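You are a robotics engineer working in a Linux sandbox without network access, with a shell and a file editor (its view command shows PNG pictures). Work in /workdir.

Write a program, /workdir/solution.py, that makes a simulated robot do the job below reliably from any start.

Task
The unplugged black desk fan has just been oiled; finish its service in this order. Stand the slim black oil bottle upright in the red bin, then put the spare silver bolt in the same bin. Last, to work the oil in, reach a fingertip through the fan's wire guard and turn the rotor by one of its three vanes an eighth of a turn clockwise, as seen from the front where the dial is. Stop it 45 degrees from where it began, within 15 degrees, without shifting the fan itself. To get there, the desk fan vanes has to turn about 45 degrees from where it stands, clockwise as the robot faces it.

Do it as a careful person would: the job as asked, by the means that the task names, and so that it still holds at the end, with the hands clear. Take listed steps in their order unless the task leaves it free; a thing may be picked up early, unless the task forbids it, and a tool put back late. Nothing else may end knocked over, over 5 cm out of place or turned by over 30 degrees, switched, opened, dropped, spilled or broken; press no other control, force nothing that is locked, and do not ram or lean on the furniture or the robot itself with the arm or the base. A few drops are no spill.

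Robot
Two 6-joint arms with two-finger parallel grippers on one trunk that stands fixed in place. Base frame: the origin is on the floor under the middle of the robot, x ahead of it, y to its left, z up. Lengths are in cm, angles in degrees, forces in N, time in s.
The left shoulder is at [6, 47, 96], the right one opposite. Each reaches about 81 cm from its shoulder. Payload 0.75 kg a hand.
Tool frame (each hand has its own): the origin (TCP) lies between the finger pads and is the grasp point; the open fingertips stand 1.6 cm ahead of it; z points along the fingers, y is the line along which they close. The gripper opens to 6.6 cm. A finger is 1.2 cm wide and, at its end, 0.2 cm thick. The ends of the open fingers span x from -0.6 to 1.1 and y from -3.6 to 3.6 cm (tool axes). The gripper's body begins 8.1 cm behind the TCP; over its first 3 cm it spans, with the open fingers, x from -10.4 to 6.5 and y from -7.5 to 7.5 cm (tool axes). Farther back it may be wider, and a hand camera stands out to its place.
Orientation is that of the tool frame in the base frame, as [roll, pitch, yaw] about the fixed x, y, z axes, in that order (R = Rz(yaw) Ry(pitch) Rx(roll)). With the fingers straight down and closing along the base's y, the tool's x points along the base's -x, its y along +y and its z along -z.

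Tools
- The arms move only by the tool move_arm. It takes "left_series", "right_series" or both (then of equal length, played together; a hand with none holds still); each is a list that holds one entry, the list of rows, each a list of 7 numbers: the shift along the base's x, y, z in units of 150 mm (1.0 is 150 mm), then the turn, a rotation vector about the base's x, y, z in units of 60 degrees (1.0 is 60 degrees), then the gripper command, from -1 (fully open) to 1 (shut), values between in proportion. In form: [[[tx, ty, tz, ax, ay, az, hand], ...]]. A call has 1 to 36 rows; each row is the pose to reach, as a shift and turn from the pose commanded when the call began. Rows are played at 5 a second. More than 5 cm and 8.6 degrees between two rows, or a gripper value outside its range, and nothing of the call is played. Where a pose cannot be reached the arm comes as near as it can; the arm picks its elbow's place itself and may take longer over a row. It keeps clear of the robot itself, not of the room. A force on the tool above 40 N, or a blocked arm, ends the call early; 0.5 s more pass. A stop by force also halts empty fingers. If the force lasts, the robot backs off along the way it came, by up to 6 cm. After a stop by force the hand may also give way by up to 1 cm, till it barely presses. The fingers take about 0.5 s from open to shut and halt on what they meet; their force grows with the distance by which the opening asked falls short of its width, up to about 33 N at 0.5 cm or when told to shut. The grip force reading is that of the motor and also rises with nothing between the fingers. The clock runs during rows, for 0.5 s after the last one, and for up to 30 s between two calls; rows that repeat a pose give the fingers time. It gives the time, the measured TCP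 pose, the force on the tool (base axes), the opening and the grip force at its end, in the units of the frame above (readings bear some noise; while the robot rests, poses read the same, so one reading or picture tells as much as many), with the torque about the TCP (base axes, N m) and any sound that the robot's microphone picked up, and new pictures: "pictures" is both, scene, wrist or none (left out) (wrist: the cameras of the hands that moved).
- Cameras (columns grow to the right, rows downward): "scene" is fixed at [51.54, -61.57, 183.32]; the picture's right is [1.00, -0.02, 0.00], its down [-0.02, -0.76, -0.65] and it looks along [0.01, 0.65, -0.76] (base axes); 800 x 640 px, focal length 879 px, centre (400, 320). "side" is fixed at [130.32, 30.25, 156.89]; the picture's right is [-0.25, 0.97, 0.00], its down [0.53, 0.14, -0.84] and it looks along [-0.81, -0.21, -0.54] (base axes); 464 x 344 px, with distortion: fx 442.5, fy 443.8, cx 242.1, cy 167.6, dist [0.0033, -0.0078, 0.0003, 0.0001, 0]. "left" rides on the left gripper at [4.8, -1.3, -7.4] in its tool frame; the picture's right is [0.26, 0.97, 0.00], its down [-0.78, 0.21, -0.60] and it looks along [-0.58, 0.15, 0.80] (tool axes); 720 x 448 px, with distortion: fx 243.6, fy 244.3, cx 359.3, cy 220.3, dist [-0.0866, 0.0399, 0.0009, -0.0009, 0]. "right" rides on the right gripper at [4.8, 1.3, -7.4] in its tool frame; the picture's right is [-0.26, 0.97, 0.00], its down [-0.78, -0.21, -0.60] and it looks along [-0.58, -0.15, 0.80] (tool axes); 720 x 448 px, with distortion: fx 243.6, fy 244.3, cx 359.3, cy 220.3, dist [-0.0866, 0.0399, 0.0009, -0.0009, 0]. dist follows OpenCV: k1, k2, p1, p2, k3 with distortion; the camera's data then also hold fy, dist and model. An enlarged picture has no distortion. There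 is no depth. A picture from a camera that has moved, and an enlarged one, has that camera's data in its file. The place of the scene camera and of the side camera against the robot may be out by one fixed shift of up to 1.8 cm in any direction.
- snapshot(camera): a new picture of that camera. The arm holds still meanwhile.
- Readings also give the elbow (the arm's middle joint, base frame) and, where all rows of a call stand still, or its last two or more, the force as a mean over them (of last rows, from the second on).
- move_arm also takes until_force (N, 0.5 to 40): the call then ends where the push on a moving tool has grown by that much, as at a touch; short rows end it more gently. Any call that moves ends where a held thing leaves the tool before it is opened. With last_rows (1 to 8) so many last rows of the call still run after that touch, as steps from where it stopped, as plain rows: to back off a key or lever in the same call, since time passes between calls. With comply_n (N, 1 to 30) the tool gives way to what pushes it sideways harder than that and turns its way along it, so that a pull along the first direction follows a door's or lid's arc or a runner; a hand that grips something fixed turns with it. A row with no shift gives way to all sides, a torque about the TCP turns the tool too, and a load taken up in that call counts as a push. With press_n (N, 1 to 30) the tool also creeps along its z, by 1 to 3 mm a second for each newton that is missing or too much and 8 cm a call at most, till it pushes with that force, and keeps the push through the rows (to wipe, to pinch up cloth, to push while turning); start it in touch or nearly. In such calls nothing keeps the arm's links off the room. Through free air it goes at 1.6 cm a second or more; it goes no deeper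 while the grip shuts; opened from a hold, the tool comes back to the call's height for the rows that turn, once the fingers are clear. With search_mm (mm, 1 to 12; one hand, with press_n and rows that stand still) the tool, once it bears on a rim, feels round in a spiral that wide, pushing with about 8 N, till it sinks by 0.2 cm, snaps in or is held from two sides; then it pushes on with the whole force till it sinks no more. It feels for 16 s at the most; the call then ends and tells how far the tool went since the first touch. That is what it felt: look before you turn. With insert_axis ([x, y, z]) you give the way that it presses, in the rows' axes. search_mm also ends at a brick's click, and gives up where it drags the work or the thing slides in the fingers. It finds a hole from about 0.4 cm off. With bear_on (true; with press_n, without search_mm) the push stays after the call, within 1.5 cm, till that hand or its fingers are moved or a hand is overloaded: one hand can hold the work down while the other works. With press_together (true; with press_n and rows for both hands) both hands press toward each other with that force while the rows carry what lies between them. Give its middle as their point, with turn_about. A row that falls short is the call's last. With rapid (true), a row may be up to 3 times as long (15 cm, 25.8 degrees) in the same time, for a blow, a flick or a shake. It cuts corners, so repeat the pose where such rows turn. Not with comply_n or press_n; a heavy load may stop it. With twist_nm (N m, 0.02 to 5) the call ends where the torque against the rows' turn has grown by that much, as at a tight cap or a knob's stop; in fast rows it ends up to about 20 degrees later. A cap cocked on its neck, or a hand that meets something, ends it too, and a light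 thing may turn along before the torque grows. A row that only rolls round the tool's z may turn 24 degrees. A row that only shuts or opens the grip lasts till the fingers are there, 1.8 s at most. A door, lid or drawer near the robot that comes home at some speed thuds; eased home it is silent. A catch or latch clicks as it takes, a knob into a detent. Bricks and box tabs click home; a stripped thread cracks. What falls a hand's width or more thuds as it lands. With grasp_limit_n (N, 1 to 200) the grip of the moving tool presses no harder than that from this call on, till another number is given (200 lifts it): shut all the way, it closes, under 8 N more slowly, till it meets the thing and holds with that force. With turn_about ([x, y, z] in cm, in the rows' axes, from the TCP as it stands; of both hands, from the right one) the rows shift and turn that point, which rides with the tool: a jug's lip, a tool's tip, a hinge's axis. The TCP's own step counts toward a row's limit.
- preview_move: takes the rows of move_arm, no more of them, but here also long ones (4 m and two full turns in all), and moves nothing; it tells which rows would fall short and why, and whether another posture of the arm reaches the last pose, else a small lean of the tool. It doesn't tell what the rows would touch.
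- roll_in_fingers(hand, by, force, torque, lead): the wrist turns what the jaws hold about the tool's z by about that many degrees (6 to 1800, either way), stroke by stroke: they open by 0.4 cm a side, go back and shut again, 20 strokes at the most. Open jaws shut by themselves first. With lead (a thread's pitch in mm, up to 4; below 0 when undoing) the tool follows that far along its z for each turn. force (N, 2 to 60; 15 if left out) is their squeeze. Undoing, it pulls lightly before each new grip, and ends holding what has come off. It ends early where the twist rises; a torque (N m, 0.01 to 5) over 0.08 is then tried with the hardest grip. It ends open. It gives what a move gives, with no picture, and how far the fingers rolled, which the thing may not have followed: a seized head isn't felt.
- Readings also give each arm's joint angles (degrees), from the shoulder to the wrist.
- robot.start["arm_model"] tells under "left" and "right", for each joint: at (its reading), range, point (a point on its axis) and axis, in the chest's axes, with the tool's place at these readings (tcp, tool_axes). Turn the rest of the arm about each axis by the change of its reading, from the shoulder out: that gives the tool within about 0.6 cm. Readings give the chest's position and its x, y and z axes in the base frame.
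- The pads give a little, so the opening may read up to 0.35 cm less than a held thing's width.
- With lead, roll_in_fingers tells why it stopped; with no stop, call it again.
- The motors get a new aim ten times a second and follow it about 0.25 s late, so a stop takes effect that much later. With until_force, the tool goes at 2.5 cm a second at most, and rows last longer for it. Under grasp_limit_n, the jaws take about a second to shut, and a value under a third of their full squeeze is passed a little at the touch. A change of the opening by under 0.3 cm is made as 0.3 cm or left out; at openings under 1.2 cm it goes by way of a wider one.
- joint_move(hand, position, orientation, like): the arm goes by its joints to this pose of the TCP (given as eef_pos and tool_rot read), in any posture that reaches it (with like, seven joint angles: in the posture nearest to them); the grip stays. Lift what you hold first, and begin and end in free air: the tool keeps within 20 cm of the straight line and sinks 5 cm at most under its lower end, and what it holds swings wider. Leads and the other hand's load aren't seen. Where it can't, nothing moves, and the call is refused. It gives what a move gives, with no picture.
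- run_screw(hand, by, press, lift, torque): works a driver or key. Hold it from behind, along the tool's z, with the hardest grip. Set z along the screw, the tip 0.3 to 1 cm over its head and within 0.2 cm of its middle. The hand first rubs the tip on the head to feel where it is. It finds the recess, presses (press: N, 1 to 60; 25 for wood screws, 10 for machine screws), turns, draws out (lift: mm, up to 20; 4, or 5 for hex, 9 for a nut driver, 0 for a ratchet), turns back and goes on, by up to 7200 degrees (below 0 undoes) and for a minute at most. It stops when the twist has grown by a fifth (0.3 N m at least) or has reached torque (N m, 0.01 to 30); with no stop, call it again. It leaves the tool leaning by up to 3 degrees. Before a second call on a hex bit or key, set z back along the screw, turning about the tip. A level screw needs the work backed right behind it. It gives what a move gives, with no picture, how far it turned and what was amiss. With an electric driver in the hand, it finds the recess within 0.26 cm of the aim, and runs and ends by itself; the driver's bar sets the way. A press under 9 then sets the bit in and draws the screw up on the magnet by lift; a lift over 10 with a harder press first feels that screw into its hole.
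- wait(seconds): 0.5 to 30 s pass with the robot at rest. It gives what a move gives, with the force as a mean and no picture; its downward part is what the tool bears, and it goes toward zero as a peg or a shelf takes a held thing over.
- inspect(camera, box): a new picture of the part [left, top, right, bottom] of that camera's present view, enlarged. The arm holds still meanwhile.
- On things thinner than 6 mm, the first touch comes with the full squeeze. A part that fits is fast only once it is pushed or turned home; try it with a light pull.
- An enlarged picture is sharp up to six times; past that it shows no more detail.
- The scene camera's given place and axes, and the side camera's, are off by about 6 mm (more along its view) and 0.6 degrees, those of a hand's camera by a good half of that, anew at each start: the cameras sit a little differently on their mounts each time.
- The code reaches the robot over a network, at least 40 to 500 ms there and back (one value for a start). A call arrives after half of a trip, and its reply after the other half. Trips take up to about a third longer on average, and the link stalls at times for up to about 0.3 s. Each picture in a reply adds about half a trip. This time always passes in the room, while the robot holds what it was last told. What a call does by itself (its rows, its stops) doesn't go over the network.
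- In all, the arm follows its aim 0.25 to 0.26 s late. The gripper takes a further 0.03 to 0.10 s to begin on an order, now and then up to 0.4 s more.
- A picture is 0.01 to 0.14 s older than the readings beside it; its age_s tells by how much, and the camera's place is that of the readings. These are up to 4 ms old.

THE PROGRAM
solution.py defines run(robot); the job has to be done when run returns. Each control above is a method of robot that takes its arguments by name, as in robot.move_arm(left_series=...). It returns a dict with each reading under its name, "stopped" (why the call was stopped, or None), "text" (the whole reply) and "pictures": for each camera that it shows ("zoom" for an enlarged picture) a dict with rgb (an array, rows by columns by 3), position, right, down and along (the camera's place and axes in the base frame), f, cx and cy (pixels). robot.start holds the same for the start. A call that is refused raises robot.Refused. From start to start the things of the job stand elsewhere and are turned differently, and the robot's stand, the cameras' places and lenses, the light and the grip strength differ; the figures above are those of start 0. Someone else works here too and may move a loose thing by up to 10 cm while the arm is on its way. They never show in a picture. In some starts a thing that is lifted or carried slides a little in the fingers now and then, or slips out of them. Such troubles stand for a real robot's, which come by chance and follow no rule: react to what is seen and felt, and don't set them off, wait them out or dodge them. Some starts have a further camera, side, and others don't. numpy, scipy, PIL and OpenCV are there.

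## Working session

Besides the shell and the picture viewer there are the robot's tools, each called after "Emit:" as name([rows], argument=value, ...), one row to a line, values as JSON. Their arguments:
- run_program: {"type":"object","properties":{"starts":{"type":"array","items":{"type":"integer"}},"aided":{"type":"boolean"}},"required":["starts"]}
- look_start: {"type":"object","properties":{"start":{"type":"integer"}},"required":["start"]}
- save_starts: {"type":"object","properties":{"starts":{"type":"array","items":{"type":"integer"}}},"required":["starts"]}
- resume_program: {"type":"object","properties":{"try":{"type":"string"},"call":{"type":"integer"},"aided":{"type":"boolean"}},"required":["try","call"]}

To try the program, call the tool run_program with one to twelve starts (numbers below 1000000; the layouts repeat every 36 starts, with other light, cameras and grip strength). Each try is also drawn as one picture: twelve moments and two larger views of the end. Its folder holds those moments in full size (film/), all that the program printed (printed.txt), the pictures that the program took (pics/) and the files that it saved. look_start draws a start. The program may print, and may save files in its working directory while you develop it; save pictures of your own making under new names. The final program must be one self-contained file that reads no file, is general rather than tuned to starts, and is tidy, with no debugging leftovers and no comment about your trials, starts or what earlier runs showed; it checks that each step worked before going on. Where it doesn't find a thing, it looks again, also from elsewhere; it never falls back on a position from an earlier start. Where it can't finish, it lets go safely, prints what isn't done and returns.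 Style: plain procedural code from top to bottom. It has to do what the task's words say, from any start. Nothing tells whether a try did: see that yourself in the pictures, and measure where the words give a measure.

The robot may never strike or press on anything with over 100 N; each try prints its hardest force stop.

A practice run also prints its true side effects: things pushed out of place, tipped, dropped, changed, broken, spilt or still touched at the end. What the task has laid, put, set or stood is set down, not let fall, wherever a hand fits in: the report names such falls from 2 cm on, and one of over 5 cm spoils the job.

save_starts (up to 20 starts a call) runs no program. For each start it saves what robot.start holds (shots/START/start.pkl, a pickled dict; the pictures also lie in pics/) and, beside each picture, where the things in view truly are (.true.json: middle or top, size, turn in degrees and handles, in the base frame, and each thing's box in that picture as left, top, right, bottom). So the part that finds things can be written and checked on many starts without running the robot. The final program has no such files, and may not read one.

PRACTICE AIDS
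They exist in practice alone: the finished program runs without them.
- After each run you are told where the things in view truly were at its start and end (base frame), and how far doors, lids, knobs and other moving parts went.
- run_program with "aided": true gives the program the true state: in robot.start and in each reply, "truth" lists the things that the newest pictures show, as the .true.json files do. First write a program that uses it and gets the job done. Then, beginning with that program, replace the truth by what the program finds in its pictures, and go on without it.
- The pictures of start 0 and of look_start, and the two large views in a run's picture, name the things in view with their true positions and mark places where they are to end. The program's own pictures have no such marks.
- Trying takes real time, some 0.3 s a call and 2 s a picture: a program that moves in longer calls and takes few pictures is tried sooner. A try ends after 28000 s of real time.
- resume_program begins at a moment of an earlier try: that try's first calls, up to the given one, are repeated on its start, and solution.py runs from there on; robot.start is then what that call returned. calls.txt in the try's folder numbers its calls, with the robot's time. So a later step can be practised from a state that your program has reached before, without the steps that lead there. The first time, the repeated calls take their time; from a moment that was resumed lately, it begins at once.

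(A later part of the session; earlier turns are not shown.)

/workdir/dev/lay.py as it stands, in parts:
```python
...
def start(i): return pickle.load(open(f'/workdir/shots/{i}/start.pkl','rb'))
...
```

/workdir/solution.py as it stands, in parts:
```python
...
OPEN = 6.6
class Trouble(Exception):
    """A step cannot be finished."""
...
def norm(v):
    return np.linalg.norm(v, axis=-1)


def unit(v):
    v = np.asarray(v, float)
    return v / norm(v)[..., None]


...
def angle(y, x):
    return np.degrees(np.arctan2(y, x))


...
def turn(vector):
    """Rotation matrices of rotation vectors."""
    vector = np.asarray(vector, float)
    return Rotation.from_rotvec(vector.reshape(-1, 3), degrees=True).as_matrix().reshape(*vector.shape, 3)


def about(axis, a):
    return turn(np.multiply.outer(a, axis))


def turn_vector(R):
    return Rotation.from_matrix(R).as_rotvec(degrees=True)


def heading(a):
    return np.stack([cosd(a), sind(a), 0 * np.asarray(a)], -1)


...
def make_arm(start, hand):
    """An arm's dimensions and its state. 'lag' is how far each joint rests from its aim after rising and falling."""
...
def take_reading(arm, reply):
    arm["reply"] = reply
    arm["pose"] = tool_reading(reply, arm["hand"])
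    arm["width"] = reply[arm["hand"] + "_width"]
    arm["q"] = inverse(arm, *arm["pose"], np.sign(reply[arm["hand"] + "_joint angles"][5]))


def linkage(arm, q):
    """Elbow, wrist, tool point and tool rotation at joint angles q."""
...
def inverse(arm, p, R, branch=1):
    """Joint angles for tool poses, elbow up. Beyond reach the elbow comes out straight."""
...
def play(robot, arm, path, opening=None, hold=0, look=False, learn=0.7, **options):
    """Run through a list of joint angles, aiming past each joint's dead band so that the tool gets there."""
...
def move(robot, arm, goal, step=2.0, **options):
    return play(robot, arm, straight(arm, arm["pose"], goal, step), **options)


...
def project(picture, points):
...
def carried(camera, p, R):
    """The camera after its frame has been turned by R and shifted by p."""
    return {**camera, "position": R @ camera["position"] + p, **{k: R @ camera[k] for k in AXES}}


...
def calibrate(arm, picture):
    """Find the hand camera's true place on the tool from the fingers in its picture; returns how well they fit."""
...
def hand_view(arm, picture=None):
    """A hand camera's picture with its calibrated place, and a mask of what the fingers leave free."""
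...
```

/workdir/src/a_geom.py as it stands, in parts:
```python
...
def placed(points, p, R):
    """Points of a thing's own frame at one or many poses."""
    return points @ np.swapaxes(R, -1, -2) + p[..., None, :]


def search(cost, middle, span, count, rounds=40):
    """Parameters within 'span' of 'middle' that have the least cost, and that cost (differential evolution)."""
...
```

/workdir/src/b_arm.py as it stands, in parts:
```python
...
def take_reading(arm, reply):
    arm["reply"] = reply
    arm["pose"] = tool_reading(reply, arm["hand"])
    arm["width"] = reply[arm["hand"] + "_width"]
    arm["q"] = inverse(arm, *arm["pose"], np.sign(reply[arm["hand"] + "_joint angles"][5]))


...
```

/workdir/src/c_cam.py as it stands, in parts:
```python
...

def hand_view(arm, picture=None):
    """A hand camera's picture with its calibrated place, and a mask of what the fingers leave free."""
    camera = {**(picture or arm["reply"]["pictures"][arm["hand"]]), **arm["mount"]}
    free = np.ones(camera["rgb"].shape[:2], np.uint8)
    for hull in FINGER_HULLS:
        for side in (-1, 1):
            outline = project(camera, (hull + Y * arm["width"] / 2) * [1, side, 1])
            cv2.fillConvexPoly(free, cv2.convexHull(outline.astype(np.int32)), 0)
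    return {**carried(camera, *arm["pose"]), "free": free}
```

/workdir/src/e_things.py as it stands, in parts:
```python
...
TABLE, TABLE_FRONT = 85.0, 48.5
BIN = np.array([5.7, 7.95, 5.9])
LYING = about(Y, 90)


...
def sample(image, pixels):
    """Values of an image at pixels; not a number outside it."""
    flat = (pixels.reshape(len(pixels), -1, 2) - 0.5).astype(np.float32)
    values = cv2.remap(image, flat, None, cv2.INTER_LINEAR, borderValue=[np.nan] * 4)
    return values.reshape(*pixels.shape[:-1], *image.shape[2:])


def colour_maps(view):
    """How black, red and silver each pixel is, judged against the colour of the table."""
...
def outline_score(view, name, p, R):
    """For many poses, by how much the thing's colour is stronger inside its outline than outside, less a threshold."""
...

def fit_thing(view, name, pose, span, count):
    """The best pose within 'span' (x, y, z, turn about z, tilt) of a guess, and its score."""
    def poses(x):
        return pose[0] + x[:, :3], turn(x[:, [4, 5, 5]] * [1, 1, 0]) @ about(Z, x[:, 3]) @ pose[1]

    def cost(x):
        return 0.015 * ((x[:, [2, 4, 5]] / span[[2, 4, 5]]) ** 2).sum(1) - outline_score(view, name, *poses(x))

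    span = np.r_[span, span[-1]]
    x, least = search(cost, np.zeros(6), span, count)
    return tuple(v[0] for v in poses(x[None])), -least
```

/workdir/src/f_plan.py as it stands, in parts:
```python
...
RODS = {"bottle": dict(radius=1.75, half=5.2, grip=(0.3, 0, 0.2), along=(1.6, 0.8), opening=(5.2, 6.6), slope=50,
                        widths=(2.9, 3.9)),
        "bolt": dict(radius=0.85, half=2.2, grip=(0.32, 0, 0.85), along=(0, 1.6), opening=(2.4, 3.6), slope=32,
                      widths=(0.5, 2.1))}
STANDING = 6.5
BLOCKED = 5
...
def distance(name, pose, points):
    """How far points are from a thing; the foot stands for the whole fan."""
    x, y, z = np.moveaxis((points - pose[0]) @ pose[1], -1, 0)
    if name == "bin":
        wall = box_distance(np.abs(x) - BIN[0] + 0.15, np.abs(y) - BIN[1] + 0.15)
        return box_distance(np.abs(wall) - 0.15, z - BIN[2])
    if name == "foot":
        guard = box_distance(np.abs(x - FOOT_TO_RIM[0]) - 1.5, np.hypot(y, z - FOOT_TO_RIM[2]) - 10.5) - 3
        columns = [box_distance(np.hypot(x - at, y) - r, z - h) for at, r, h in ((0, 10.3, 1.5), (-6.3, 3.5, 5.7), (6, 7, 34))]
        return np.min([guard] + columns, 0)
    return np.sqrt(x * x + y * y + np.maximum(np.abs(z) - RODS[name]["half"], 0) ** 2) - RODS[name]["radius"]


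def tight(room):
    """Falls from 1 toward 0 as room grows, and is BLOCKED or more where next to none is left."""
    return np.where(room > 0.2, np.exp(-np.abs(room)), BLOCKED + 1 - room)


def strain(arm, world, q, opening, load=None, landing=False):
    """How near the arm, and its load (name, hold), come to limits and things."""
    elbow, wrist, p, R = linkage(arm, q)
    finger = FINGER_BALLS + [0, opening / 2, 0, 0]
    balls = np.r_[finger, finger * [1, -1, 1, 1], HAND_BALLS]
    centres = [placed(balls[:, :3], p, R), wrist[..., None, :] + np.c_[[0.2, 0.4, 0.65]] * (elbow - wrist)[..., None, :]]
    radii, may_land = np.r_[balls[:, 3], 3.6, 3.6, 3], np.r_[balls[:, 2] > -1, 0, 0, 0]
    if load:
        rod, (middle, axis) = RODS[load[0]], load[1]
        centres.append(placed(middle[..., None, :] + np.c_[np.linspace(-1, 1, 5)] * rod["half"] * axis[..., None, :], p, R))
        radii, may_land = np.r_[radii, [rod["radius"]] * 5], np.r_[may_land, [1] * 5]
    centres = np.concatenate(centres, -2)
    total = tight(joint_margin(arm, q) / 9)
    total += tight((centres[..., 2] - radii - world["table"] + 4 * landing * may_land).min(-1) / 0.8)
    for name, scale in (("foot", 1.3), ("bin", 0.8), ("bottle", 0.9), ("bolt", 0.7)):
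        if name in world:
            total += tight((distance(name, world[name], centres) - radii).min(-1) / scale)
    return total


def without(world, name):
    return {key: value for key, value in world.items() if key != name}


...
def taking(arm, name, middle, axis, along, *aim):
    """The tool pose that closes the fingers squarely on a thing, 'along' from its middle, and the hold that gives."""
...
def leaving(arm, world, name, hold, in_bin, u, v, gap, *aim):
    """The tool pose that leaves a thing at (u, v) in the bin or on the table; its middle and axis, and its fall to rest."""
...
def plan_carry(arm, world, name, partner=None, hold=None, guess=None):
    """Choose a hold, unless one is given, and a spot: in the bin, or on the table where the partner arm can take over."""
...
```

View /workdir/v/m.png

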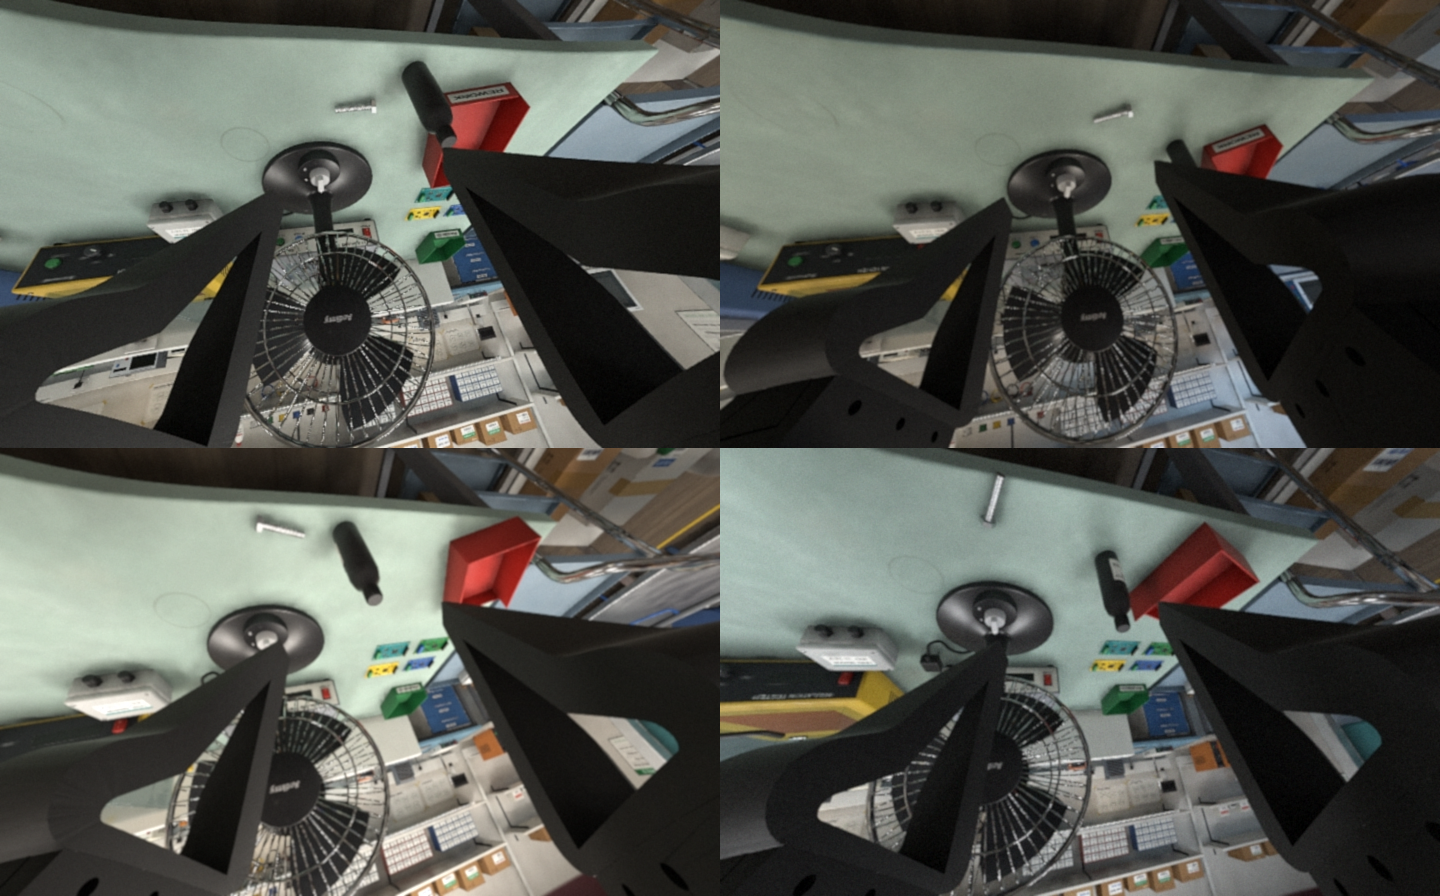

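```bash
cd /workdir && python3 - <<'EOF'
import re
s=open('src/e_things.py').read()
s=s[:s.index('def fit_thing')]+'''def fit_thing(view, name, pose, span, count):
    """The best pose within 'span' (x and y, z, turn about z, tilt) of a guess, and its score."""
    def poses(x):
        return pose[0] + x[:, :3], turn(x[:, [4, 5, 5]] * [1, 1, 0]) @ about(Z, x[:, 3]) @ pose[1]

    def cost(x):
        return (x / span) ** 2 @ [0.005, 0.005, 0.015, 0.005, 0.015, 0.015] - outline_score(view, name, *poses(x))

    span = np.r_[np.broadcast_to(span[0], 2), span[1:], span[-1]]
    x, least = search(cost, np.zeros(6), span, count)
    return tuple(v[0] for v in poses(x[None])), -least


def masked(view, points, inside):
    """The view cut down to what lies inside, or outside, the outline round some points."""
    hull = np.zeros(view["rgb"].shape[:2], np.uint8)
    cv2.fillConvexPoly(hull, cv2.convexHull(project(view, points).astype(np.int32)), 1)
    return {**view, "colours": {k: np.where(hull == inside, v, np.float32("nan")) for k, v in colour_maps(view).items()}}


def levelled(name, pose):
    """The pose as it would be at rest on a level table, and how high its origin then lies."""
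    R = pose[1]
    if name in RODS and R[2, 2] < 0.7:
        return (pose[0], about(Z, angle(R[1, 2], R[0, 2])) @ LYING), RODS[name]["radius"]
    return (pose[0], about(Z, angle(R[1, 0], R[0, 0]))), STANDING if name == "bottle" else 0


def in_bin(world, name):
    return name in world and (np.abs((world[name][0] - world["bin"][0]) @ world["bin"][1]) < BIN)[:2].all()


def refit(view, world, name, span, count=800):
    """Fit a thing again near where it is thought to be."""
    pose, shape = levelled(name, world[name])[0], name
    if name == "bolt" and in_bin(world, name):
        view, shape = masked(view, placed(BIN_MOUTH, *world["bin"]), True), "bolt in bin"
    if name == "bin" and "bottle" in world:
        view = masked(view, placed(BOTTLE_HULL, *world["bottle"]), False)
    return fit_thing(view, shape, pose, span, count)
'''
s=s.replace('''LYING = about(Y, 90)
''','''BIN_MOUTH = BIN * [(1, -1, 1), (1, 1, 1), (-1, 1, 1), (-1, -1, 1), (1, -1, 0.53), (-1, -1, 0.53)]
BOTTLE_HULL = np.concatenate([r * heading(np.arange(0, 360, 45)) + h * Z for h, r in ((-6.7, 2), (3.5, 2), (6.7, 1.1))])
LYING = about(Y, 90)
''')
open('src/e_things.py','w').write(s)

s=open('src/f_plan.py').read()
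s=s.replace('''def strain(arm, world, q, opening, load=None, landing=False):
    """How near the arm, and its load (name, hold), come to limits and things."""''','''def strain(arm, world, q, opening, load=None, landing=False, care=1):
    """How near the arm, and its load (name, hold), come to limits and things; more 'care' asks for more room."""''')
s=s.replace('''.min(-1) / 0.8)
    for name, scale in (("foot", 1.3), ("bin", 0.8), ("bottle", 0.9), ("bolt", 0.7)):
        if name in world:
            total += tight((distance(name, world[name], centres) - radii).min(-1) / scale)
''','''.min(-1) / 0.8 / care)
    for name, scale in (("foot", 1.3), ("bin", 0.8), ("bottle", 0.9), ("bolt", 0.7), ("other hand", 0.7)):
        if name in world:
            total += tight((distance(name, world[name], centres) - radii).min(-1) / scale / care)
''')
s=s.replace('''    return np.sqrt(x * x + y * y + np.maximum''','''    if name == "other hand":
        return np.sqrt((x + 2) ** 2 + y * y + (z + 9) ** 2) - 11
    return np.sqrt(x * x + y * y + np.maximum''')
s+='''def roomy(arm, world, q, load):
    """The cost of a place in free air. A load is to stay low and over the table."""
    cost = strain(arm, world, q, max(arm["width"], arm["opening"]), load, care=2.5)
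    if load:
        p, R = linkage(arm, q)[2:]
        middle = p + R @ load[1][0]
        cost += 0.2 * np.maximum(TABLE_FRONT + 4 - middle[..., 0], 0) + 0.05 * (middle[..., 2] - world["table"])
    return cost


def plan_way(arm, world, goal, load):
    """Joint angles along a bowed way to the goal."""
    share = np.linspace(0, 1, 25)[1:, None, None]

    def path(bow):
        return arm["q"] + share * (goal - arm["q"]) + 4 * share * (1 - share) * bow

    def cost(bow):
        return roomy(arm, world, path(bow), load).mean(0) + 1e-4 * (bow ** 2).sum(1)

    return path(search(cost, np.zeros(6), np.minimum(np.abs(goal - arm["q"]).max(), [25, 30, 30, 40, 40, 40]), 200, 15)[0])[:, 0]


def plan_viewpoint(arm, view, world, points, near, load=None):
    """Joint angles, near a tool pose, from which the hand camera has the points in view."""
    camera = carried(view, -arm["pose"][1].T @ arm["pose"][0], arm["pose"][1].T)
    clear = cv2.blur(np.isfinite(colour_maps(view)["red"]).astype(np.float32), (41, 41), borderType=cv2.BORDER_CONSTANT)

    def cost(q):
        p, R = linkage(arm, q)[2:]
        seen = np.nan_to_num(sample(clear, project(camera, (points - p[:, None]) @ R))).mean(1)
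        apart = (norm(p - near[0]) / 14) ** 2 + (norm(turn_vector(R @ near[1].T)) / 45) ** 2
        return roomy(arm, world, q, load) + apart - 3 * seen

    return search(cost, inverse(arm, *near), [20, 35, 50, 60, 60, 60], 1500)[0]


'''
open('src/f_plan.py','w').write(s)
EOF
cat > src/g_look.py <<'EOF'
# ---------------------------------------------------------------- looking and travelling

SEEN = 0.1
PARKING = {"right": ((38, -19, 113), 15, 34), "left": ((38, 19, 115), -35, 26)}
BLOCK = np.mgrid[-1:2, -1:2, -1:2].reshape(3, -1).T


def travel(robot, arm, world, goal, load=None, **options):
    return play(robot, arm, plan_way(arm, world, goal, load), **options)


def park(robot, arm, world, shift=(0, 0, 0), nod=0):
    """Take the hand in front of the table, from where its camera sees the things."""
    p, facing, tilt = PARKING[arm["hand"]]
    goal = inverse(arm, np.add(p, shift), about(Z, facing) @ about(Y, 180 - tilt - nod))
    if np.abs(goal - arm["q"]).max() > 4:
        travel(robot, arm, world, goal)
    if arm["opening"] < OPEN:
        play(robot, arm, [arm["q"]], opening=OPEN, hold=2)


def take_view(robot, camera, arm=None):
    reply = robot.snapshot(camera=camera)
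    if arm is None:
        return dict(reply["pictures"][camera])
    take_reading(arm, reply)
    return hand_view(arm)


def find(views, world, name):
    """Look for a thing all over the table; the pose that the views together support best, or None."""
    middle = np.array([63, -5, TABLE])
    guesses = {"bin": [("bin", middle, np.eye(3), (15, 38), 180, 6000)],
               "foot": [("foot", middle + 6 * X, np.eye(3), (15, 38), 1, 3000)],
               "bottle": [("bottle", middle + STANDING * Z, np.eye(3), (15, 38), 1, 6000),
                          ("bottle", middle + 1.75 * Z, LYING, (15, 38), 180, 8000)],
               "bolt": [("bolt", middle + Z, LYING, (15, 38), 90, 30000)]}[name]
    best, most = None, SEEN
    for view in views:
        doubt = (2, 5) if "free" in view else (0.3, 0.3)
        found = [fit_thing(view, shape, (p, R), (area, doubt[0], yaw, doubt[1]), count)
                 for shape, p, R, area, yaw, count in guesses]
        if name == "bolt" and "bin" in world:
            found.append(refit(view, {**world, name: (world["bin"][0] + Z, LYING)}, name, (7, 0.5, 90, 1), 6000))
        for pose, score in found:
            if score < SEEN / 3:
                continue
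            fits = [refit(other, {**world, name: pose}, name, (4, 2, 12, 5) if "free" in other else (4, 0.3, 12, 0.3), 500)
                    for other in views]
            support = sum(max(score, 0) for _, score in fits)
            if support > most:
                best, most = next((fit for fit, score in fits if score > SEEN), pose), support
    if best is None:
        return None
    (p, R), height = levelled(name, best)
    return np.r_[p[:2], TABLE + height], R


def survey(robot, arms, world, wanted):
    """Find the things anew with all cameras. If one that is wanted is missing, look from other places."""
    for shift, nod in (((0, 0, 0), 0), ((6, 0, 5), -22), ((-6, -9, 0), -5), ((2, 9, 6), -15)):
        for arm in arms.values():
            park(robot, arm, world, shift, nod)
        views = [take_view(robot, camera, arms.get(camera)) for camera in ("scene", "side", "left", "right")
                 if camera in robot.start["pictures"]]
        found = {"table": TABLE}
        for name in ("bin", "foot", "bottle", "bolt"):
            pose = find(views, found, name)
            if pose is not None:
                found[name] = (pose[0], np.eye(3)) if name == "foot" else pose
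            if pose is not None and name == "bin":
                fits = [refit(view, found, name, (4, 2, 12, 5) if "free" in view else (4, 0.3, 12, 0.3)) for view in views]
                views = [carried(view, (pose[0] - fit[0]) * (score > 0.35), np.eye(3)) for view, (fit, score) in zip(views, fits)]
        missing = [name for name in ("bin", "foot", *wanted) if name not in found]
        if not missing:
            return found
    raise Trouble("no camera shows the " + missing[0].replace("foot", "fan"))


def update(view, world, name, reach):
    """Find a thing again in a hand's picture and bring the others into line with it. False if it is not there."""
    pose, score = refit(view, world, name, (reach, min(reach, 3), 6 * reach, 7), int(400 * reach))
    if score < SEEN:
        return False
    shift = pose[0] - world[name][0]
    world[name], world["table"] = pose, pose[0][2] - levelled(name, pose)[1]
    for other in ("foot", "bin", "bottle", "bolt"):
        if other != name and other in world:
            world[other] = world[other][0] + shift, world[other][1]
            pose, score = refit(view, world, other, (min(reach, 3), 1, 10, 6))
            if score > 2 * SEEN and other != "foot":
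                world[other] = pose
    return True


EOF
cat > src/h_carry.py <<'EOF'
# ---------------------------------------------------------------- bottle and bolt

def backed(pose, back=0, up=0):
    return pose[0] - back * pose[1][:, 2] + up * Z, pose[1]


def holding(arm, name):
    low, high = RODS[name]["widths"]
    return low < arm["width"] < high


def touch_down(robot, arm, pose, way, first, last):
    """Creep along 'way' from 'first' to 'last' cm past a pose. Returns how far past it the hand is held up, or None."""
    lags = []
    for past in np.arange(first, last, 0.4):
        aim = pose[0] + past * way
        ran = play(robot, arm, [inverse(arm, aim, pose[1])], learn=0)
        lags.append((aim - arm["pose"][0]) @ way)
        if not ran or lags[-1] > np.clip(min(lags), -0.3, 0.3) + 0.55:
            return past - lags[-1]
    return None


def let_go(robot, arm, world, name):
    """Stop pressing, open as far as there is room, and draw back."""
    arm["aim"], aim = arm["aim"], arm["aim"]
    opening = RODS[name]["opening"][0]
    play(robot, arm, [arm["q"]], learn=0)
    play(robot, arm, [arm["q"]], opening=opening, hold=3, learn=0)
    move(robot, arm, backed(arm["pose"], 4), step=0.7, learn=0)
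    move(robot, arm, backed(arm["pose"], 9), step=1.5)


def held_view(arm, name, hold):
    """The hand's picture with a held bottle left out."""
    view = hand_view(arm)
    if name != "bottle":
        return view
    return masked(view, placed(BOTTLE_HULL, *held_pose(arm, hold)), False)


def held_pose(arm, hold):
    p, R = arm["pose"]
    side = unit(np.cross(Y, hold[1]))
    return p + R @ hold[0], R @ np.column_stack([side, np.cross(hold[1], side), hold[1]])


def hold_of(arm, pose):
    """The hold on a thing at a pose, once the fingers have centred it."""
    p, R = arm["pose"]
    return R.T @ (pose[0] - p) * [1, 0, 1], unit(R.T @ pose[1][:, 2] * [1, 0, 1])


def choose_plan(arms, world, name, hold=None, holder=None):
    """The best way to the bin: straight there if that is easy, else by way of a spot that the other arm reaches."""
    scenes = {hand: {**world, "other hand": arms[other]["pose"]} for hand, other in (("left", "right"), ("right", "left"))}
    hands = [holder] if holder else list(arms)
    plans = [plan_carry(arms[hand], scenes[hand], name, hold=hold) for hand in hands]
    if min(plan["cost"] for plan in plans) > (BLOCKED if holder else RODS[name]["easy"]):
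        plans += [plan_carry(arms[hand], world, name, arms["left"], hold) for hand in hands if holder or hand == "right"]
    return min(plans, key=lambda plan: plan["cost"])


def pick_up(robot, plan, world, name):
    """Close in on a thing look by look, grip it and lift it. Returns the hold, or None."""
    arm, rod = plan["arm"], RODS[name]

    def grip_pose():
        return taking(arm, name, world[name][0], world[name][1][:, 2], *plan["x"][:4])[0]

    points = world[name][0] + BLOCK * [5, 5, 2 + 4 * abs(world[name][1][2, 2])]
    view = take_view(robot, arm["hand"], arm)
    if not (travel(robot, arm, world, plan_viewpoint(arm, view, world, points, backed(grip_pose(), 16)), look=True)
            and update(hand_view(arm), world, name, 5)):
        return None
    plan.update(plan_carry(arm, world, name, plan["partner"], guess=plan["x"]))
    if plan["cost"] > BLOCKED or not travel(robot, arm, world, inverse(arm, *backed(grip_pose(), 11)), look=True):
        return None
    for back, reach in ((6.5, 2.5), (3, 1.5)):
        if not (update(hand_view(arm), world, name, reach)
                and move(robot, arm, backed(grip_pose(), back), step=1.2, opening=rod["opening"][1], look=True)):
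            move(robot, arm, backed(arm["pose"], 5))
            return None
    found = update(hand_view(arm), world, name, 1.2)
    if found and name == "bolt":
        move(robot, arm, backed(grip_pose(), up=1.5), step=0.7, opening=2.8)
        found = touch_down(robot, arm, grip_pose(), -Z, -1, 2.5) is not None
    elif found:
        found = move(robot, arm, grip_pose(), step=0.7)
    if found:
        hold = hold_of(arm, world[name])
        play(robot, arm, [arm["q"]], opening=0, hold=3, learn=0)
        if holding(arm, name) and move(robot, arm, backed(arm["pose"], up=4), step=0.7, learn=0) and holding(arm, name):
            return hold if name == "bottle" else (hold[0] + (RODS[name]["grip"][2] - hold[0][2]) * Z * 0, hold[1])
    let_go(robot, arm, world, name)
    return None


def measure_hold(arm, name, hold):
    """The hold as the hand camera shows it; the thing may have slid."""
    pose, score = fit_thing(hand_view(arm), name, held_pose(arm, hold), (1.2, 1.5, 8, 12), 1000)
    return hold_of(arm, pose) if score > 1.5 * SEEN else hold


def put_down(robot, arms, plan, world, name, hold):
    """Carry the held thing to its spot and set it down."""
    arm = plan["arm"]
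    world.pop(name)

    def spot_pose():
        return leaving(arm, world, name, hold, plan["partner"] is None, *plan["x"][4:10])[0]

    take_view(robot, arm["hand"], arm)
    hold = measure_hold(arm, name, hold)
    if plan["partner"] is None:
        points = placed(BLOCK * BIN * [1, 1, 0.5] + 3 * Z, *world["bin"])
        goal = plan_viewpoint(arm, held_view(arm, name, hold), world, points, backed(spot_pose(), up=9), (name, hold))
        if not travel(robot, arm, world, goal, (name, hold), look=True):
            return
        hold = measure_hold(arm, name, hold)
        if not update(held_view(arm, name, hold), world, "bin", 5):
            raise Trouble("the bin is gone")
        plan.update(choose_plan(arms, world, name, hold, arm["hand"]))
    else:
        plan.update(plan_carry(arm, world, name, plan["partner"], hold, plan["x"]))
    into_bin = plan["partner"] is None
    if not travel(robot, arm, world, inverse(arm, *backed(spot_pose(), up=8 if into_bin else 4)), (name, hold), look=True):
        return
    for up in (4, 1.8) if into_bin else (1.8,):
        hold = measure_hold(arm, name, hold)
        if into_bin:
            update(held_view(arm, name, hold), world, "bin", 1.5)
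        if not move(robot, arm, backed(spot_pose(), up=up), step=0.8, look=up > 2):
            return
    touch_down(robot, arm, spot_pose(), -Z, -1.4, 3 if name == "bottle" else 1 + plan["x"][6])
    left = held_pose(arm, hold)
    let_go(robot, arm, world, name)
    world[name] = left


def bring_to_bin(robot, arms, world, name):
    """Bring a thing into the bin and see that it is there. Returns where the things then are."""
    for _ in range(6):
        if in_bin(world, name) and (name == "bolt" or world[name][1][2, 2] > 0.9):
            return world
        plan = choose_plan(arms, world, name)
        if plan["cost"] > BLOCKED:
            raise Trouble("neither arm has room to bring the %s to the bin" % name)
        arm = plan["arm"]
        world["other hand"] = arms["left" if arm["hand"] == "right" else "right"]["pose"]
        hold = pick_up(robot, plan, world, name)
        if hold is not None:
            put_down(robot, arms, plan, world, name, hold)
        park(robot, arm, world)
        world = survey(robot, arms, without(world, "other hand"), [name])
    raise Trouble("the %s did not get into the bin" % name)


EOF
sed -i 's/widths=(2.9, 3.9))/widths=(2.9, 3.9), easy=1.0)/; s/widths=(0.5, 2.1))/widths=(0.5, 2.1), easy=1.6)/' src/f_plan.py
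cat > src/z_run.py <<'EOF'
def run(robot):
    arms = {hand: make_arm(robot.start, hand) for hand in ("left", "right")}
    for hand, arm in arms.items():
        calibrate(arm, robot.start["pictures"][hand])
    try:
        world = survey(robot, arms, {"table": TABLE}, ["bottle", "bolt"])
        world = bring_to_bin(robot, arms, world, "bottle")
        world = bring_to_bin(robot, arms, world, "bolt")
    except Trouble as trouble:
        print("Not done:", trouble)
EOF
cat > dev/trace.py <<'EOF'


# ================= dev tracing (not part of the solution)
import pickle, time, functools, traceback
np.set_printoptions(precision=1, suppress=True, linewidth=220)
LOG = []; STATE = dict(truth=None, calls=0, t=0)
def _tr(name):
    key = {'foot': 'vanes'}.get(name, name)
    c = [t for t in STATE['truth'] or [] if key in t['name'] and 'centre' in t and ('rework' in t['name'] or name != 'bin')]
    return c[0] if c else None
def _err(name, pose):
    t = _tr(name)
    if t is None: return '%s' % pose[0]
    c = np.array(t['centre']) + {'bin': [0, 0, -3], 'foot': [3.6, 0, -26.5]}.get(name, 0)
    return '%s d%s' % (pose[0], pose[0] - c)
def say(*a): print('[%d %.0fs]' % (STATE['calls'], STATE['t']), *a)
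class Spy:
    def __init__(s, r): s.r = r; s.start = r.start; s.Refused = r.Refused
    def __getattr__(s, k):
        def f(*a, **kw):
            rep = getattr(s.r, k)(*a, **kw); STATE['calls'] += 1; STATE['t'] = rep.get('time_s', STATE['t'])
            if rep.get('truth'): STATE['truth'] = rep['truth']
            if rep.get('stopped') or 'out of reach' in rep['text']: say('STOP', rep.get('stopped'), rep['text'][:200].replace('\n', ' '))
            return rep
        return f
def _keep(tag, view, **kw):
    v = {k: x for k, x in view.items() if k != 'colours'}
    v['rgb'] = cv2.imencode('.png', v['rgb'])[1]
    LOG.append(dict(tag=tag, call=STATE['calls'], view=v, truth=STATE['truth'], **kw))
def _wrap(name, after):
    if name not in globals(): return
    f = globals()[name]
    def g(*a, **k):
        pre = dict(a[1]) if name == 'update' else None
        r = f(*a, **k); after(r, pre, *a, **k); return r
    globals()[name] = g
_scores = []
_wrap('refit', lambda r, pre, v, w, n, *a, **k: _scores.append('%s %.2f' % (n[:3], r[1])))
def _find(r, pre, views, w, n):
    if n == 'bin':
        for v in views: _keep('survey', v)
    say(' find', n, r and _err(n, r), r and r[1][:, 2], *[s[4:] for s in _scores[-len(views):]]); _scores.clear()
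_wrap('find', _find)
def _update(r, pre, view, world, name, reach):
    _keep('update', view, name=name, before=pre, after=dict(world), reach=reach)
    say(' update', name, r, _err(name, world[name]), 'moved', world[name][0] - pre[name][0], *_scores); _scores.clear()
_wrap('update', _update)
_wrap('plan_carry', lambda r, pre, arm, w, n, *a, **k: say(' plan', n, arm['hand'], 'relay' if r['partner'] else 'direct', '%.2f' % r['cost'], r['x'][:10].round(1)) if r['cost'] < 5 or 'guess' in k else 0)
_wrap('touch_down', lambda r, pre, robot, arm, pose, *a: say(' touch', r and round(r, 2), arm['pose'][0], arm['reply'][arm['hand'] + '_wrist_force']))
def _hold(r, pre, arm, name, hold):
    _keep('hold', hand_view(arm), name=name, before=held_pose(arm, hold), after=held_pose(arm, r), pose=arm['pose'])
    say(' hold', r[0], 'ax %.0f' % angle(r[1][2], r[1][0]), 'same' if r is hold else '', 'w', arm['width'], _err(name, held_pose(arm, r)), 'tilt', (_tr(name) or {}).get('tilt'))
_wrap('measure_hold', _hold)
_wrap('pick_up', lambda r, pre, robot, plan, w, n: say('PICK', n, r and (r[0], 'ax %.0f' % angle(r[1][2], r[1][0])), 'w', plan['arm']['width']))
_wrap('put_down', lambda r, pre, robot, arms, plan, w, n, h: say('PUT', n, w.get(n, [None])[0]))
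_run = run
def run(robot):
    try: _run(Spy(robot))
    except Exception: traceback.print_exc(); print(traceback.format_exc())
    finally: pickle.dump(LOG, open('log.pkl', 'wb'))
EOF
cat > mk.sh <<'EOF'
#!/bin/bash
# builds solution.py; with an argument, appends that dev file
cd /workdir; cat src/[a-z]_*.py $@ > solution.py; python3 -m py_compile solution.py && wc -l solution.py
EOF
chmod +x mk.sh; ./mk.sh dev/trace.py
```

```text
1005 solution.py
```

Emit:
run_program(starts=[0], aided=true)

```text
start 0: the program ran to its end; ended at 13 s after 5 calls; force stops 0; side effects: none; picture: runs/017_start0/film.png
truly, at the start (base frame, cm): sealed contact oil bottle middle [61.9, 5.4, 91.5], turned 70.0 degrees; rework bin top [66.0, 20.6, 85.3], turned -60.0 degrees; bolt middle [55.5, -8.7, 85.9], turned -67.0 degrees; rework bin middle [66.0, 20.6, 88.0], turned -60.0 degrees; desk fan vanes middle [69.3, -15.0, 111.5], turned to -0.0 degrees (shut 0.0, open 180.0)
truly, at the end (base frame, cm): sealed contact oil bottle middle [61.9, 5.4, 91.5], turned 70.0 degrees; rework bin top [66.0, 20.6, 85.3], turned -60.0 degrees; bolt middle [55.5, -8.7, 85.9], turned -67.0 degrees; rework bin middle [66.0, 20.6, 88.0], turned -60.0 degrees; desk fan vanes middle [69.3, -15.0, 111.5], turned to -0.0 degrees (shut 0.0, open 180.0); desk fan speed dial middle [66.5, -15.0, 89.7], turned to 0.0 degrees (shut 0.0, open 120.0); desk fan middle [73.5, -15.0, 104.9], turned -90.0 degrees
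truly, parts that move: desk fan vanes turns from 0 (shut) to 180 (open) degrees: -0 at the start, -0 to -0 on the way, -0 at the end; desk fan speed dial turns from 0 (shut) to 120 (open) degrees: 0 at the start, 0 to 0 on the way, 0 at the end
Traceback (most recent call last):
  File "solution.py", line 1003, in run
    try: _run(Spy(robot))
         ~~~~^^^^^^^^^^^^
  File "solution.py", line 941, in run
    world = survey(robot, arms, {"table": TABLE}, ["bottle", "bolt"])
  File "solution.py", line 746, in survey
    views = [take_view(robot, camera, arms.get(camera)) for camera in ("scene", "side", "left", "right")
             ~~~~~~~~~^^^^^^^^^^^^^^^^^^^^^^^^^^^^^^^^^
  File "solution.py", line 708, in take_view
    take_reading(arm, reply)
    ~~~~~~~~~~~~^^^^^^^^^^^^
  File "solution.py", line 122, in take_reading
    arm["pose"] = tool_reading(reply, arm["hand"])
                  ~~~~~~~~~~~~^^^^^^^^^^^^^^^^^^^^
  File "solution.py", line 98, in tool_reading
    return (np.array(reply[hand + "_eef_pos"], float),
                     ~~~~~^^^^^^^^^^^^^^^^^^^
KeyError: 'left_eef_pos'
Traceback (most recent call last):
  File "solution.py", line 1003, in run
    try: _run(Spy(robot))
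         ~~~~^^^^^^^^^^^^
  File "solution.py", line 941, in run
    world = survey(robot, arms, {"table": TABLE}, ["bottle", "bolt"])
  File "solution.py", line 746, in survey
    views = [take_view(robot, camera, arms.get(camera)) for camera in ("scene", "side", "left", "right")
             ~~~~~~~~~^^^^^^^^^^^^^^^^^^^^^^^^^^^^^^^^^
  File "solution.py", line 708, in take_view
    take_reading(arm, reply)
    ~~~~~~~~~~~~^^^^^^^^^^^^
  File "solution.py", line 122, in take_reading
    arm["pose"] = tool_reading(reply, arm["hand"])
                  ~~~~~~~~~~~~^^^^^^^^^^^^^^^^^^^^
  File "solution.py", line 98, in tool_reading
    return (np.array(reply[hand + "_eef_pos"], float),
                     ~~~~~^^^^^^^^^^^^^^^^^^^
KeyError: 'left_eef_pos'
```

```bash
cd /workdir && python3 - <<'EOF'
def sub(f,a,b):
    s=open(f).read(); assert s.count(a)==1,(f,a,s.count(a)); open(f,'w').write(s.replace(a,b))
sub('src/b_arm.py','''    arm["reply"] = reply
''','''    arm["reply"] = reply
    arm["picture"] = reply["pictures"].get(arm["hand"])
''')
sub('src/c_cam.py','''def hand_view(arm, picture=None):''','''def hand_view(arm):''')
sub('src/c_cam.py','''{**(picture or arm["reply"]["pictures"][arm["hand"]]), **arm["mount"]}''','''{**arm["picture"], **arm["mount"]}''')
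sub('src/g_look.py','''    reply = robot.snapshot(camera=camera)
    if arm is None:
        return dict(reply["pictures"][camera])
    take_reading(arm, reply)
    return hand_view(arm)''','''    picture = robot.snapshot(camera=camera)["pictures"][camera]
    if arm is None:
        return picture
    arm["picture"] = picture
    return hand_view(arm)''')
EOF
cat > dev/ed.py <<'EOF'
def sub(f,a,b,n=1):
    f='/workdir/'+f; s=open(f).read(); assert s.count(a)==n,(f,a,s.count(a)); open(f,'w').write(s.replace(a,b))
def between(f,a,b,new):
    f='/workdir/'+f; s=open(f).read(); i=s.index(a); j=s.index(b,i+1) if b else len(s); open(f,'w').write(s[:i]+new+s[j:])
EOF
sed -i 's/except Exception: traceback.print_exc(); /except Exception: /' dev/trace.py; ./mk.sh dev/trace.py; wc -l src/*
```

```text
1006 solution.py
   94 src/a_geom.py
  110 src/b_arm.py
  120 src/c_cam.py
   45 src/d_fan.py
  129 src/e_things.py
  185 src/f_plan.py
   95 src/g_look.py
  158 src/h_carry.py
   10 src/z_run.py
  946 total
```

Emit:
run_program(starts=[0], aided=true)

```text
start 0: the program ran to its end; ended at 286 s after 78 calls; force stops 0; side effects: none; picture: runs/018_start0/film.png
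truly, at the start (base frame, cm): sealed contact oil bottle middle [61.9, 5.4, 91.5], turned 70.0 degrees; rework bin top [66.0, 20.6, 85.3], turned -60.0 degrees; bolt middle [55.5, -8.7, 85.9], turned -67.0 degrees; rework bin middle [66.0, 20.6, 88.0], turned -60.0 degrees; desk fan vanes middle [69.3, -15.0, 111.5], turned to -0.0 degrees (shut 0.0, open 180.0)
truly, at the end (base frame, cm): sealed contact oil bottle middle [70.8, 22.0, 91.8], turned 92.0 degrees; rework bin top [66.0, 20.6, 85.3], turned -60.0 degrees; bolt middle [55.5, -8.7, 85.9], turned -67.0 degrees; rework bin middle [66.0, 20.6, 88.0], turned -60.0 degrees; desk fan vanes middle [69.3, -15.0, 111.5], turned to -0.0 degrees (shut 0.0, open 180.0); desk fan speed dial middle [66.5, -15.0, 89.7], turned to 0.0 degrees (shut 0.0, open 120.0); desk fan middle [73.5, -15.0, 104.9], turned -90.0 degrees
truly, parts that move: desk fan vanes turns from 0 (shut) to 180 (open) degrees: -0 at the start, -0 to -0 on the way, -0 at the end; desk fan speed dial turns from 0 (shut) to 120 (open) degrees: 0 at the start, 0 to 0 on the way, 0 at the end; programming jig power switch turns from -7 (shut) to 7 (open) degrees: -7 at the start, -7 to -7 on the way, -7 at the end; programming jig flash key slides from 0 (shut) to 3 (open) mm: -0 at the start, -0 to -0 on the way, -0 at the end; programming jig test key slides from 0 (shut) to 3 (open) mm: -0 at the start, -0 to -0 on the way, -0 at the end
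 0.56 0.41 0.44
[57 189s]  find foot [ 71.2 -14.4  85. ] d[-1.7  0.6  0. ] [0. 0. 1.] 0.14 0.27 0.18 0.22
[57 189s]  find bottle [70.  25.8 91.5] d[-0.8  3.8 -0.3] [0. 0. 1.] -0.01 -0.05 0.04 0.05
[57 189s]  find bolt [54.1 -6.5 85.8] d[-1.4  2.2 -0.1] [ 0.4 -0.9  0. ] 0.49 0.18 0.28 0.35
[57 189s]  plan bolt left direct 1.16 [ -1.6  40.6 -11.4  18.2   1.3   0.4   0.   26.8   6.1  30.3]
[59 213s]  update bolt True [ 56.5 -11.5  83.5] d[ 1.  -2.8 -2.4] moved [ 2.4 -5.  -2.4] bol 0.27 foo 0.20 bin -0.14 bot -0.40
[59 213s]  plan bolt left direct 7.85 [-1.6 52.4 -7.3 -2.4  1.7  0.4  0.  34.7  4.3 27.9]
[59 213s] PICK bolt None w 6.6
[64 220s]  find bin [64.9 22.9 85. ] d[-1.1  2.3  0. ] [0. 0. 1.] 0.38 0.58 0.43 0.44
[64 220s]  find foot [ 71.2 -14.3  85. ] d[-1.7  0.7  0. ] [0. 0. 1.] 0.14 0.27 0.18 0.22
[64 220s]  find bottle [70.  25.9 91.5] d[-0.8  3.9 -0.3] [0. 0. 1.] -0.01 -0.05 0.03 0.06
[64 220s]  find bolt [54.1 -6.5 85.8] d[-1.4  2.2 -0.1] [ 0.4 -0.9  0. ] 0.51 0.20 0.26 0.37
[64 220s]  plan bolt left direct 1.17 [ -1.6  40.5 -11.3 -67.1   1.3   0.5   0.   26.3   7.1  29.4]
[66 244s]  update bolt True [ 56.6 -11.5  83.3] d[ 1.1 -2.8 -2.6] moved [ 2.5 -5.  -2.6] bol 0.30 foo 0.19 bin -0.15 bot -0.40
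[66 244s]  plan bolt left direct 7.95 [ -1.6  52.6  -7.4 -40.2   1.7   0.5   0.   34.8   5.   26.6]
[66 244s] PICK bolt None w 6.6
[71 251s]  find bin [64.9 22.8 85. ] d[-1.1  2.2  0. ] [0. 0. 1.] 0.38 0.57 0.41 0.44
[71 251s]  find foot [ 71.2 -14.4  85. ] d[-1.7  0.6  0. ] [0. 0. 1.] 0.14 0.27 0.19 0.22
[71 251s]  find bottle [70.  25.8 91.5] d[-0.8  3.8 -0.3] [0. 0. 1.] -0.00 -0.06 -0.00 0.07
[71 251s]  find bolt [54.1 -6.8 85.8] d[-1.4  1.9 -0.1] [ 0.4 -0.9  0. ] 0.50 0.19 0.30 0.39
[71 251s]  plan bolt left direct 1.30 [  -1.6   40.1  -10.6   -7.9   -1.1   -0.     0.    22.     9.9 -133.6]
[73 277s]  update bolt True [ 56.8 -11.8  83.2] d[ 1.3 -3.1 -2.7] moved [ 2.7 -5.  -2.7] bol 0.27 foo 0.19 bin -0.17 bot -0.40
[73 277s]  plan bolt left direct 8.31 [  -1.6   52.6   -7.   -21.2   -1.1   -1.5    0.    29.     0.2 -151.8]
[73 277s] PICK bolt None w 6.6
[78 284s]  find bin [64.9 22.9 85. ] d[-1.1  2.3  0. ] [0. 0. 1.] 0.38 0.57 0.42 0.44
[78 284s]  find foot [ 71.2 -14.3  85. ] d[-1.7  0.7  0. ] [0. 0. 1.] 0.14 0.27 0.19 0.22
[78 284s]  find bottle [70.1 26.  91.5] d[-0.7  4.  -0.3] [0. 0. 1.] -0.08 -0.09 -0.08 0.12
[78 284s]  find bolt [54.1 -6.1 85.8] d[-1.4  2.6 -0.1] [ 0.4 -0.9  0. ] 0.51 0.20 0.28 0.34
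Not done: the bolt did not get into the bin
```

```bash
cd /workdir; head -40 runs/018_start0/printed.txt | cut -c1-170
```

```text
[6 12s]  find bin [64.9 22.9 85. ] d[-1.1  2.3  0. ] [0. 0. 1.] 0.38 0.58 0.43 0.46
[6 12s]  find foot [ 71.2 -14.4  85. ] d[-1.7  0.6  0. ] [0. 0. 1.] 0.14 0.27 0.16 0.22
[6 12s]  find bottle [60.8  8.3 91.5] d[-1.1  2.9  0. ] [0. 0. 1.] -0.01 -0.07 -0.04 0.22
[6 12s]  find bolt [54.1 -6.4 85.8] d[-1.4  2.3 -0.1] [ 0.4 -0.9  0. ] 0.50 0.20 0.28 0.37
[6 12s]  plan bottle left direct 0.32 [  2.1  43.5  -7.  -22.8   2.1   4.3   0.   -2.9  16.3   6.4]
[8 38s]  update bottle True [62.   5.6 90.3] d[ 0.1  0.2 -1.2] moved [ 1.2 -2.7 -1.2] bot 0.34 foo 0.18 bin 0.54 bol 0.24
[8 38s]  plan bottle left direct 0.51 [  2.3  51.3 -19.1  12.8   1.9   4.1   0.    3.3  21.8  10.5]
[9 45s]  update bottle True [61.   4.6 90.3] d[-0.9 -0.8 -1.2] moved [-1. -1.  0.] bot 0.24 foo 0.19 bin 0.22 bol 0.18
[10 48s]  update bottle True [61.3  4.3 90.6] d[-0.6 -1.1 -0.9] moved [ 0.3 -0.2  0.3] bot 0.27 foo 0.15 bin 0.12 bol 0.19
[11 50s]  update bottle True [61.2  4.6 90.5] d[-0.7 -0.8 -1. ] moved [-0.1  0.2 -0.1] bot 0.31 foo 0.12 bin -0.09 bol 0.22
[14 56s] PICK bottle (array([ 2. , -0. ,  1.7]), 'ax -142') w 3.35
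[15 56s]  hold [2.1 0.  2. ] ax -138  w 3.35 [61.4  4.1 93.3] d[-0.4 -1.  -1.4] tilt 1
[16 62s]  hold [1.8 0.  1.9] ax -142  w 3.35 [58.4 11.3 99.6] d[-0.1 -0.6 -1. ] tilt 30
[16 62s]  update bin True [66.1 20.9 85.1] d[0.1 0.3 0.1] moved [-0.7  1.8  0.8] bin 0.37 foo 0.14 bol -0.40
[16 62s]  plan bottle left direct 0.17 [  1.6  12.4  -4.3 -78.5   2.1   4.3   0.    8.9 -37.3  -6.1]
[17 69s]  hold [ 1.7 -0.   1.7] ax -143  w 3.33 [ 70.6  20.6 100. ] d[-0.1 -0.7 -0.7] tilt 5
[17 69s]  update bin False [66.1 20.9 85.1] d[0.1 0.3 0.1] moved [0. 0. 0.] bin -0.32
[18 72s]  hold [1.5 0.  1.8] ax -143  w 3.33 [70.9 20.6 96. ] d[-0.  -1.  -0.6] tilt 4
[18 72s]  update bin False [66.1 20.9 85.1] d[0.1 0.3 0.1] moved [0. 0. 0.] bin -0.16
[26 80s]  touch 0.68 [70.5 20.8 93.6] [-2.0, 1.2, 6.8]
[30 87s] PUT bottle [71.  20.6 91.3]
[36 95s]  find bin [64.9 22.9 85. ] d[-1.1  2.3  0. ] [0. 0. 1.] 0.37 0.57 0.45 0.43
[36 95s]  find foot [ 71.2 -14.4  85. ] d[-1.7  0.6  0. ] [0. 0. 1.] 0.14 0.27 0.17 0.22
[36 95s]  find bottle [70.  25.6 91.5] d[-0.8  3.6 -0.3] [0. 0. 1.] 0.05 -0.05 -0.02 0.09
[36 95s]  find bolt [54.2 -6.  85.8] d[-1.3  2.7 -0.1] [ 0.4 -0.9  0. ] 0.50 0.19 0.31 0.39
[36 95s]  plan bolt left direct 1.18 [ -1.5  39.8 -11.4  92.8   1.3   0.2   0.   24.9   7.9  35.1]
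[38 119s]  update bolt True [ 56.3 -11.   83.8] d[ 0.8 -2.3 -2.1] moved [ 2.1 -5.  -2.1] bol 0.28 foo 0.21 bin -0.12 bot -0.40
[38 119s]  plan bolt left direct 7.57 [-1.6 51.9 -8.  74.5  1.7  0.3  0.  34.5  4.2 26.8]
[38 119s] PICK bolt None w 6.6
[43 126s]  find bin [64.9 22.9 85. ] d[-1.1  2.3  0. ] [0. 0. 1.] 0.38 0.57 0.42 0.44
[43 126s]  find foot [ 71.2 -14.4  85. ] d[-1.7  0.6  0. ] [0. 0. 1.] 0.14 0.27 0.19 0.22
[43 126s]  find bottle [70.  25.8 91.5] d[-0.8  3.8 -0.3] [0. 0. 1.] -0.00 -0.05 0.04 0.06
[43 126s]  find bolt [54.1 -6.4 85.8] d[-1.4  2.3 -0.1] [ 0.4 -0.9  0. ] 0.49 0.20 0.27 0.37
[43 126s]  plan bolt left direct 1.17 [-1.6 39.9 -9.5 -9.7  1.3  0.4  0.  25.8  7.  29.9]
[45 152s]  update bolt True [ 56.7 -11.3  83.5] d[ 1.2 -2.6 -2.4] moved [ 2.5 -4.9 -2.3] bol 0.28 foo 0.20 bin -0.15 bot -0.40
[45 152s]  plan bolt left direct 7.82 [ -1.6  52.1  -7.4 -30.3   1.7   0.4   0.   34.4   5.1  27.3]
[45 152s] PICK bolt None w 6.6
[50 159s]  find bin [64.9 22.9 85. ] d[-1.1  2.3  0. ] [0. 0. 1.] 0.37 0.57 0.42 0.44
[50 159s]  find foot [ 71.2 -14.4  85. ] d[-1.7  0.6  0. ] [0. 0. 1.] 0.14 0.27 0.18 0.22
[50 159s]  find bottle [70.  25.8 91.5] d[-0.8  3.8 -0.3] [0. 0. 1.] -0.01 -0.05 0.04 0.06
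```

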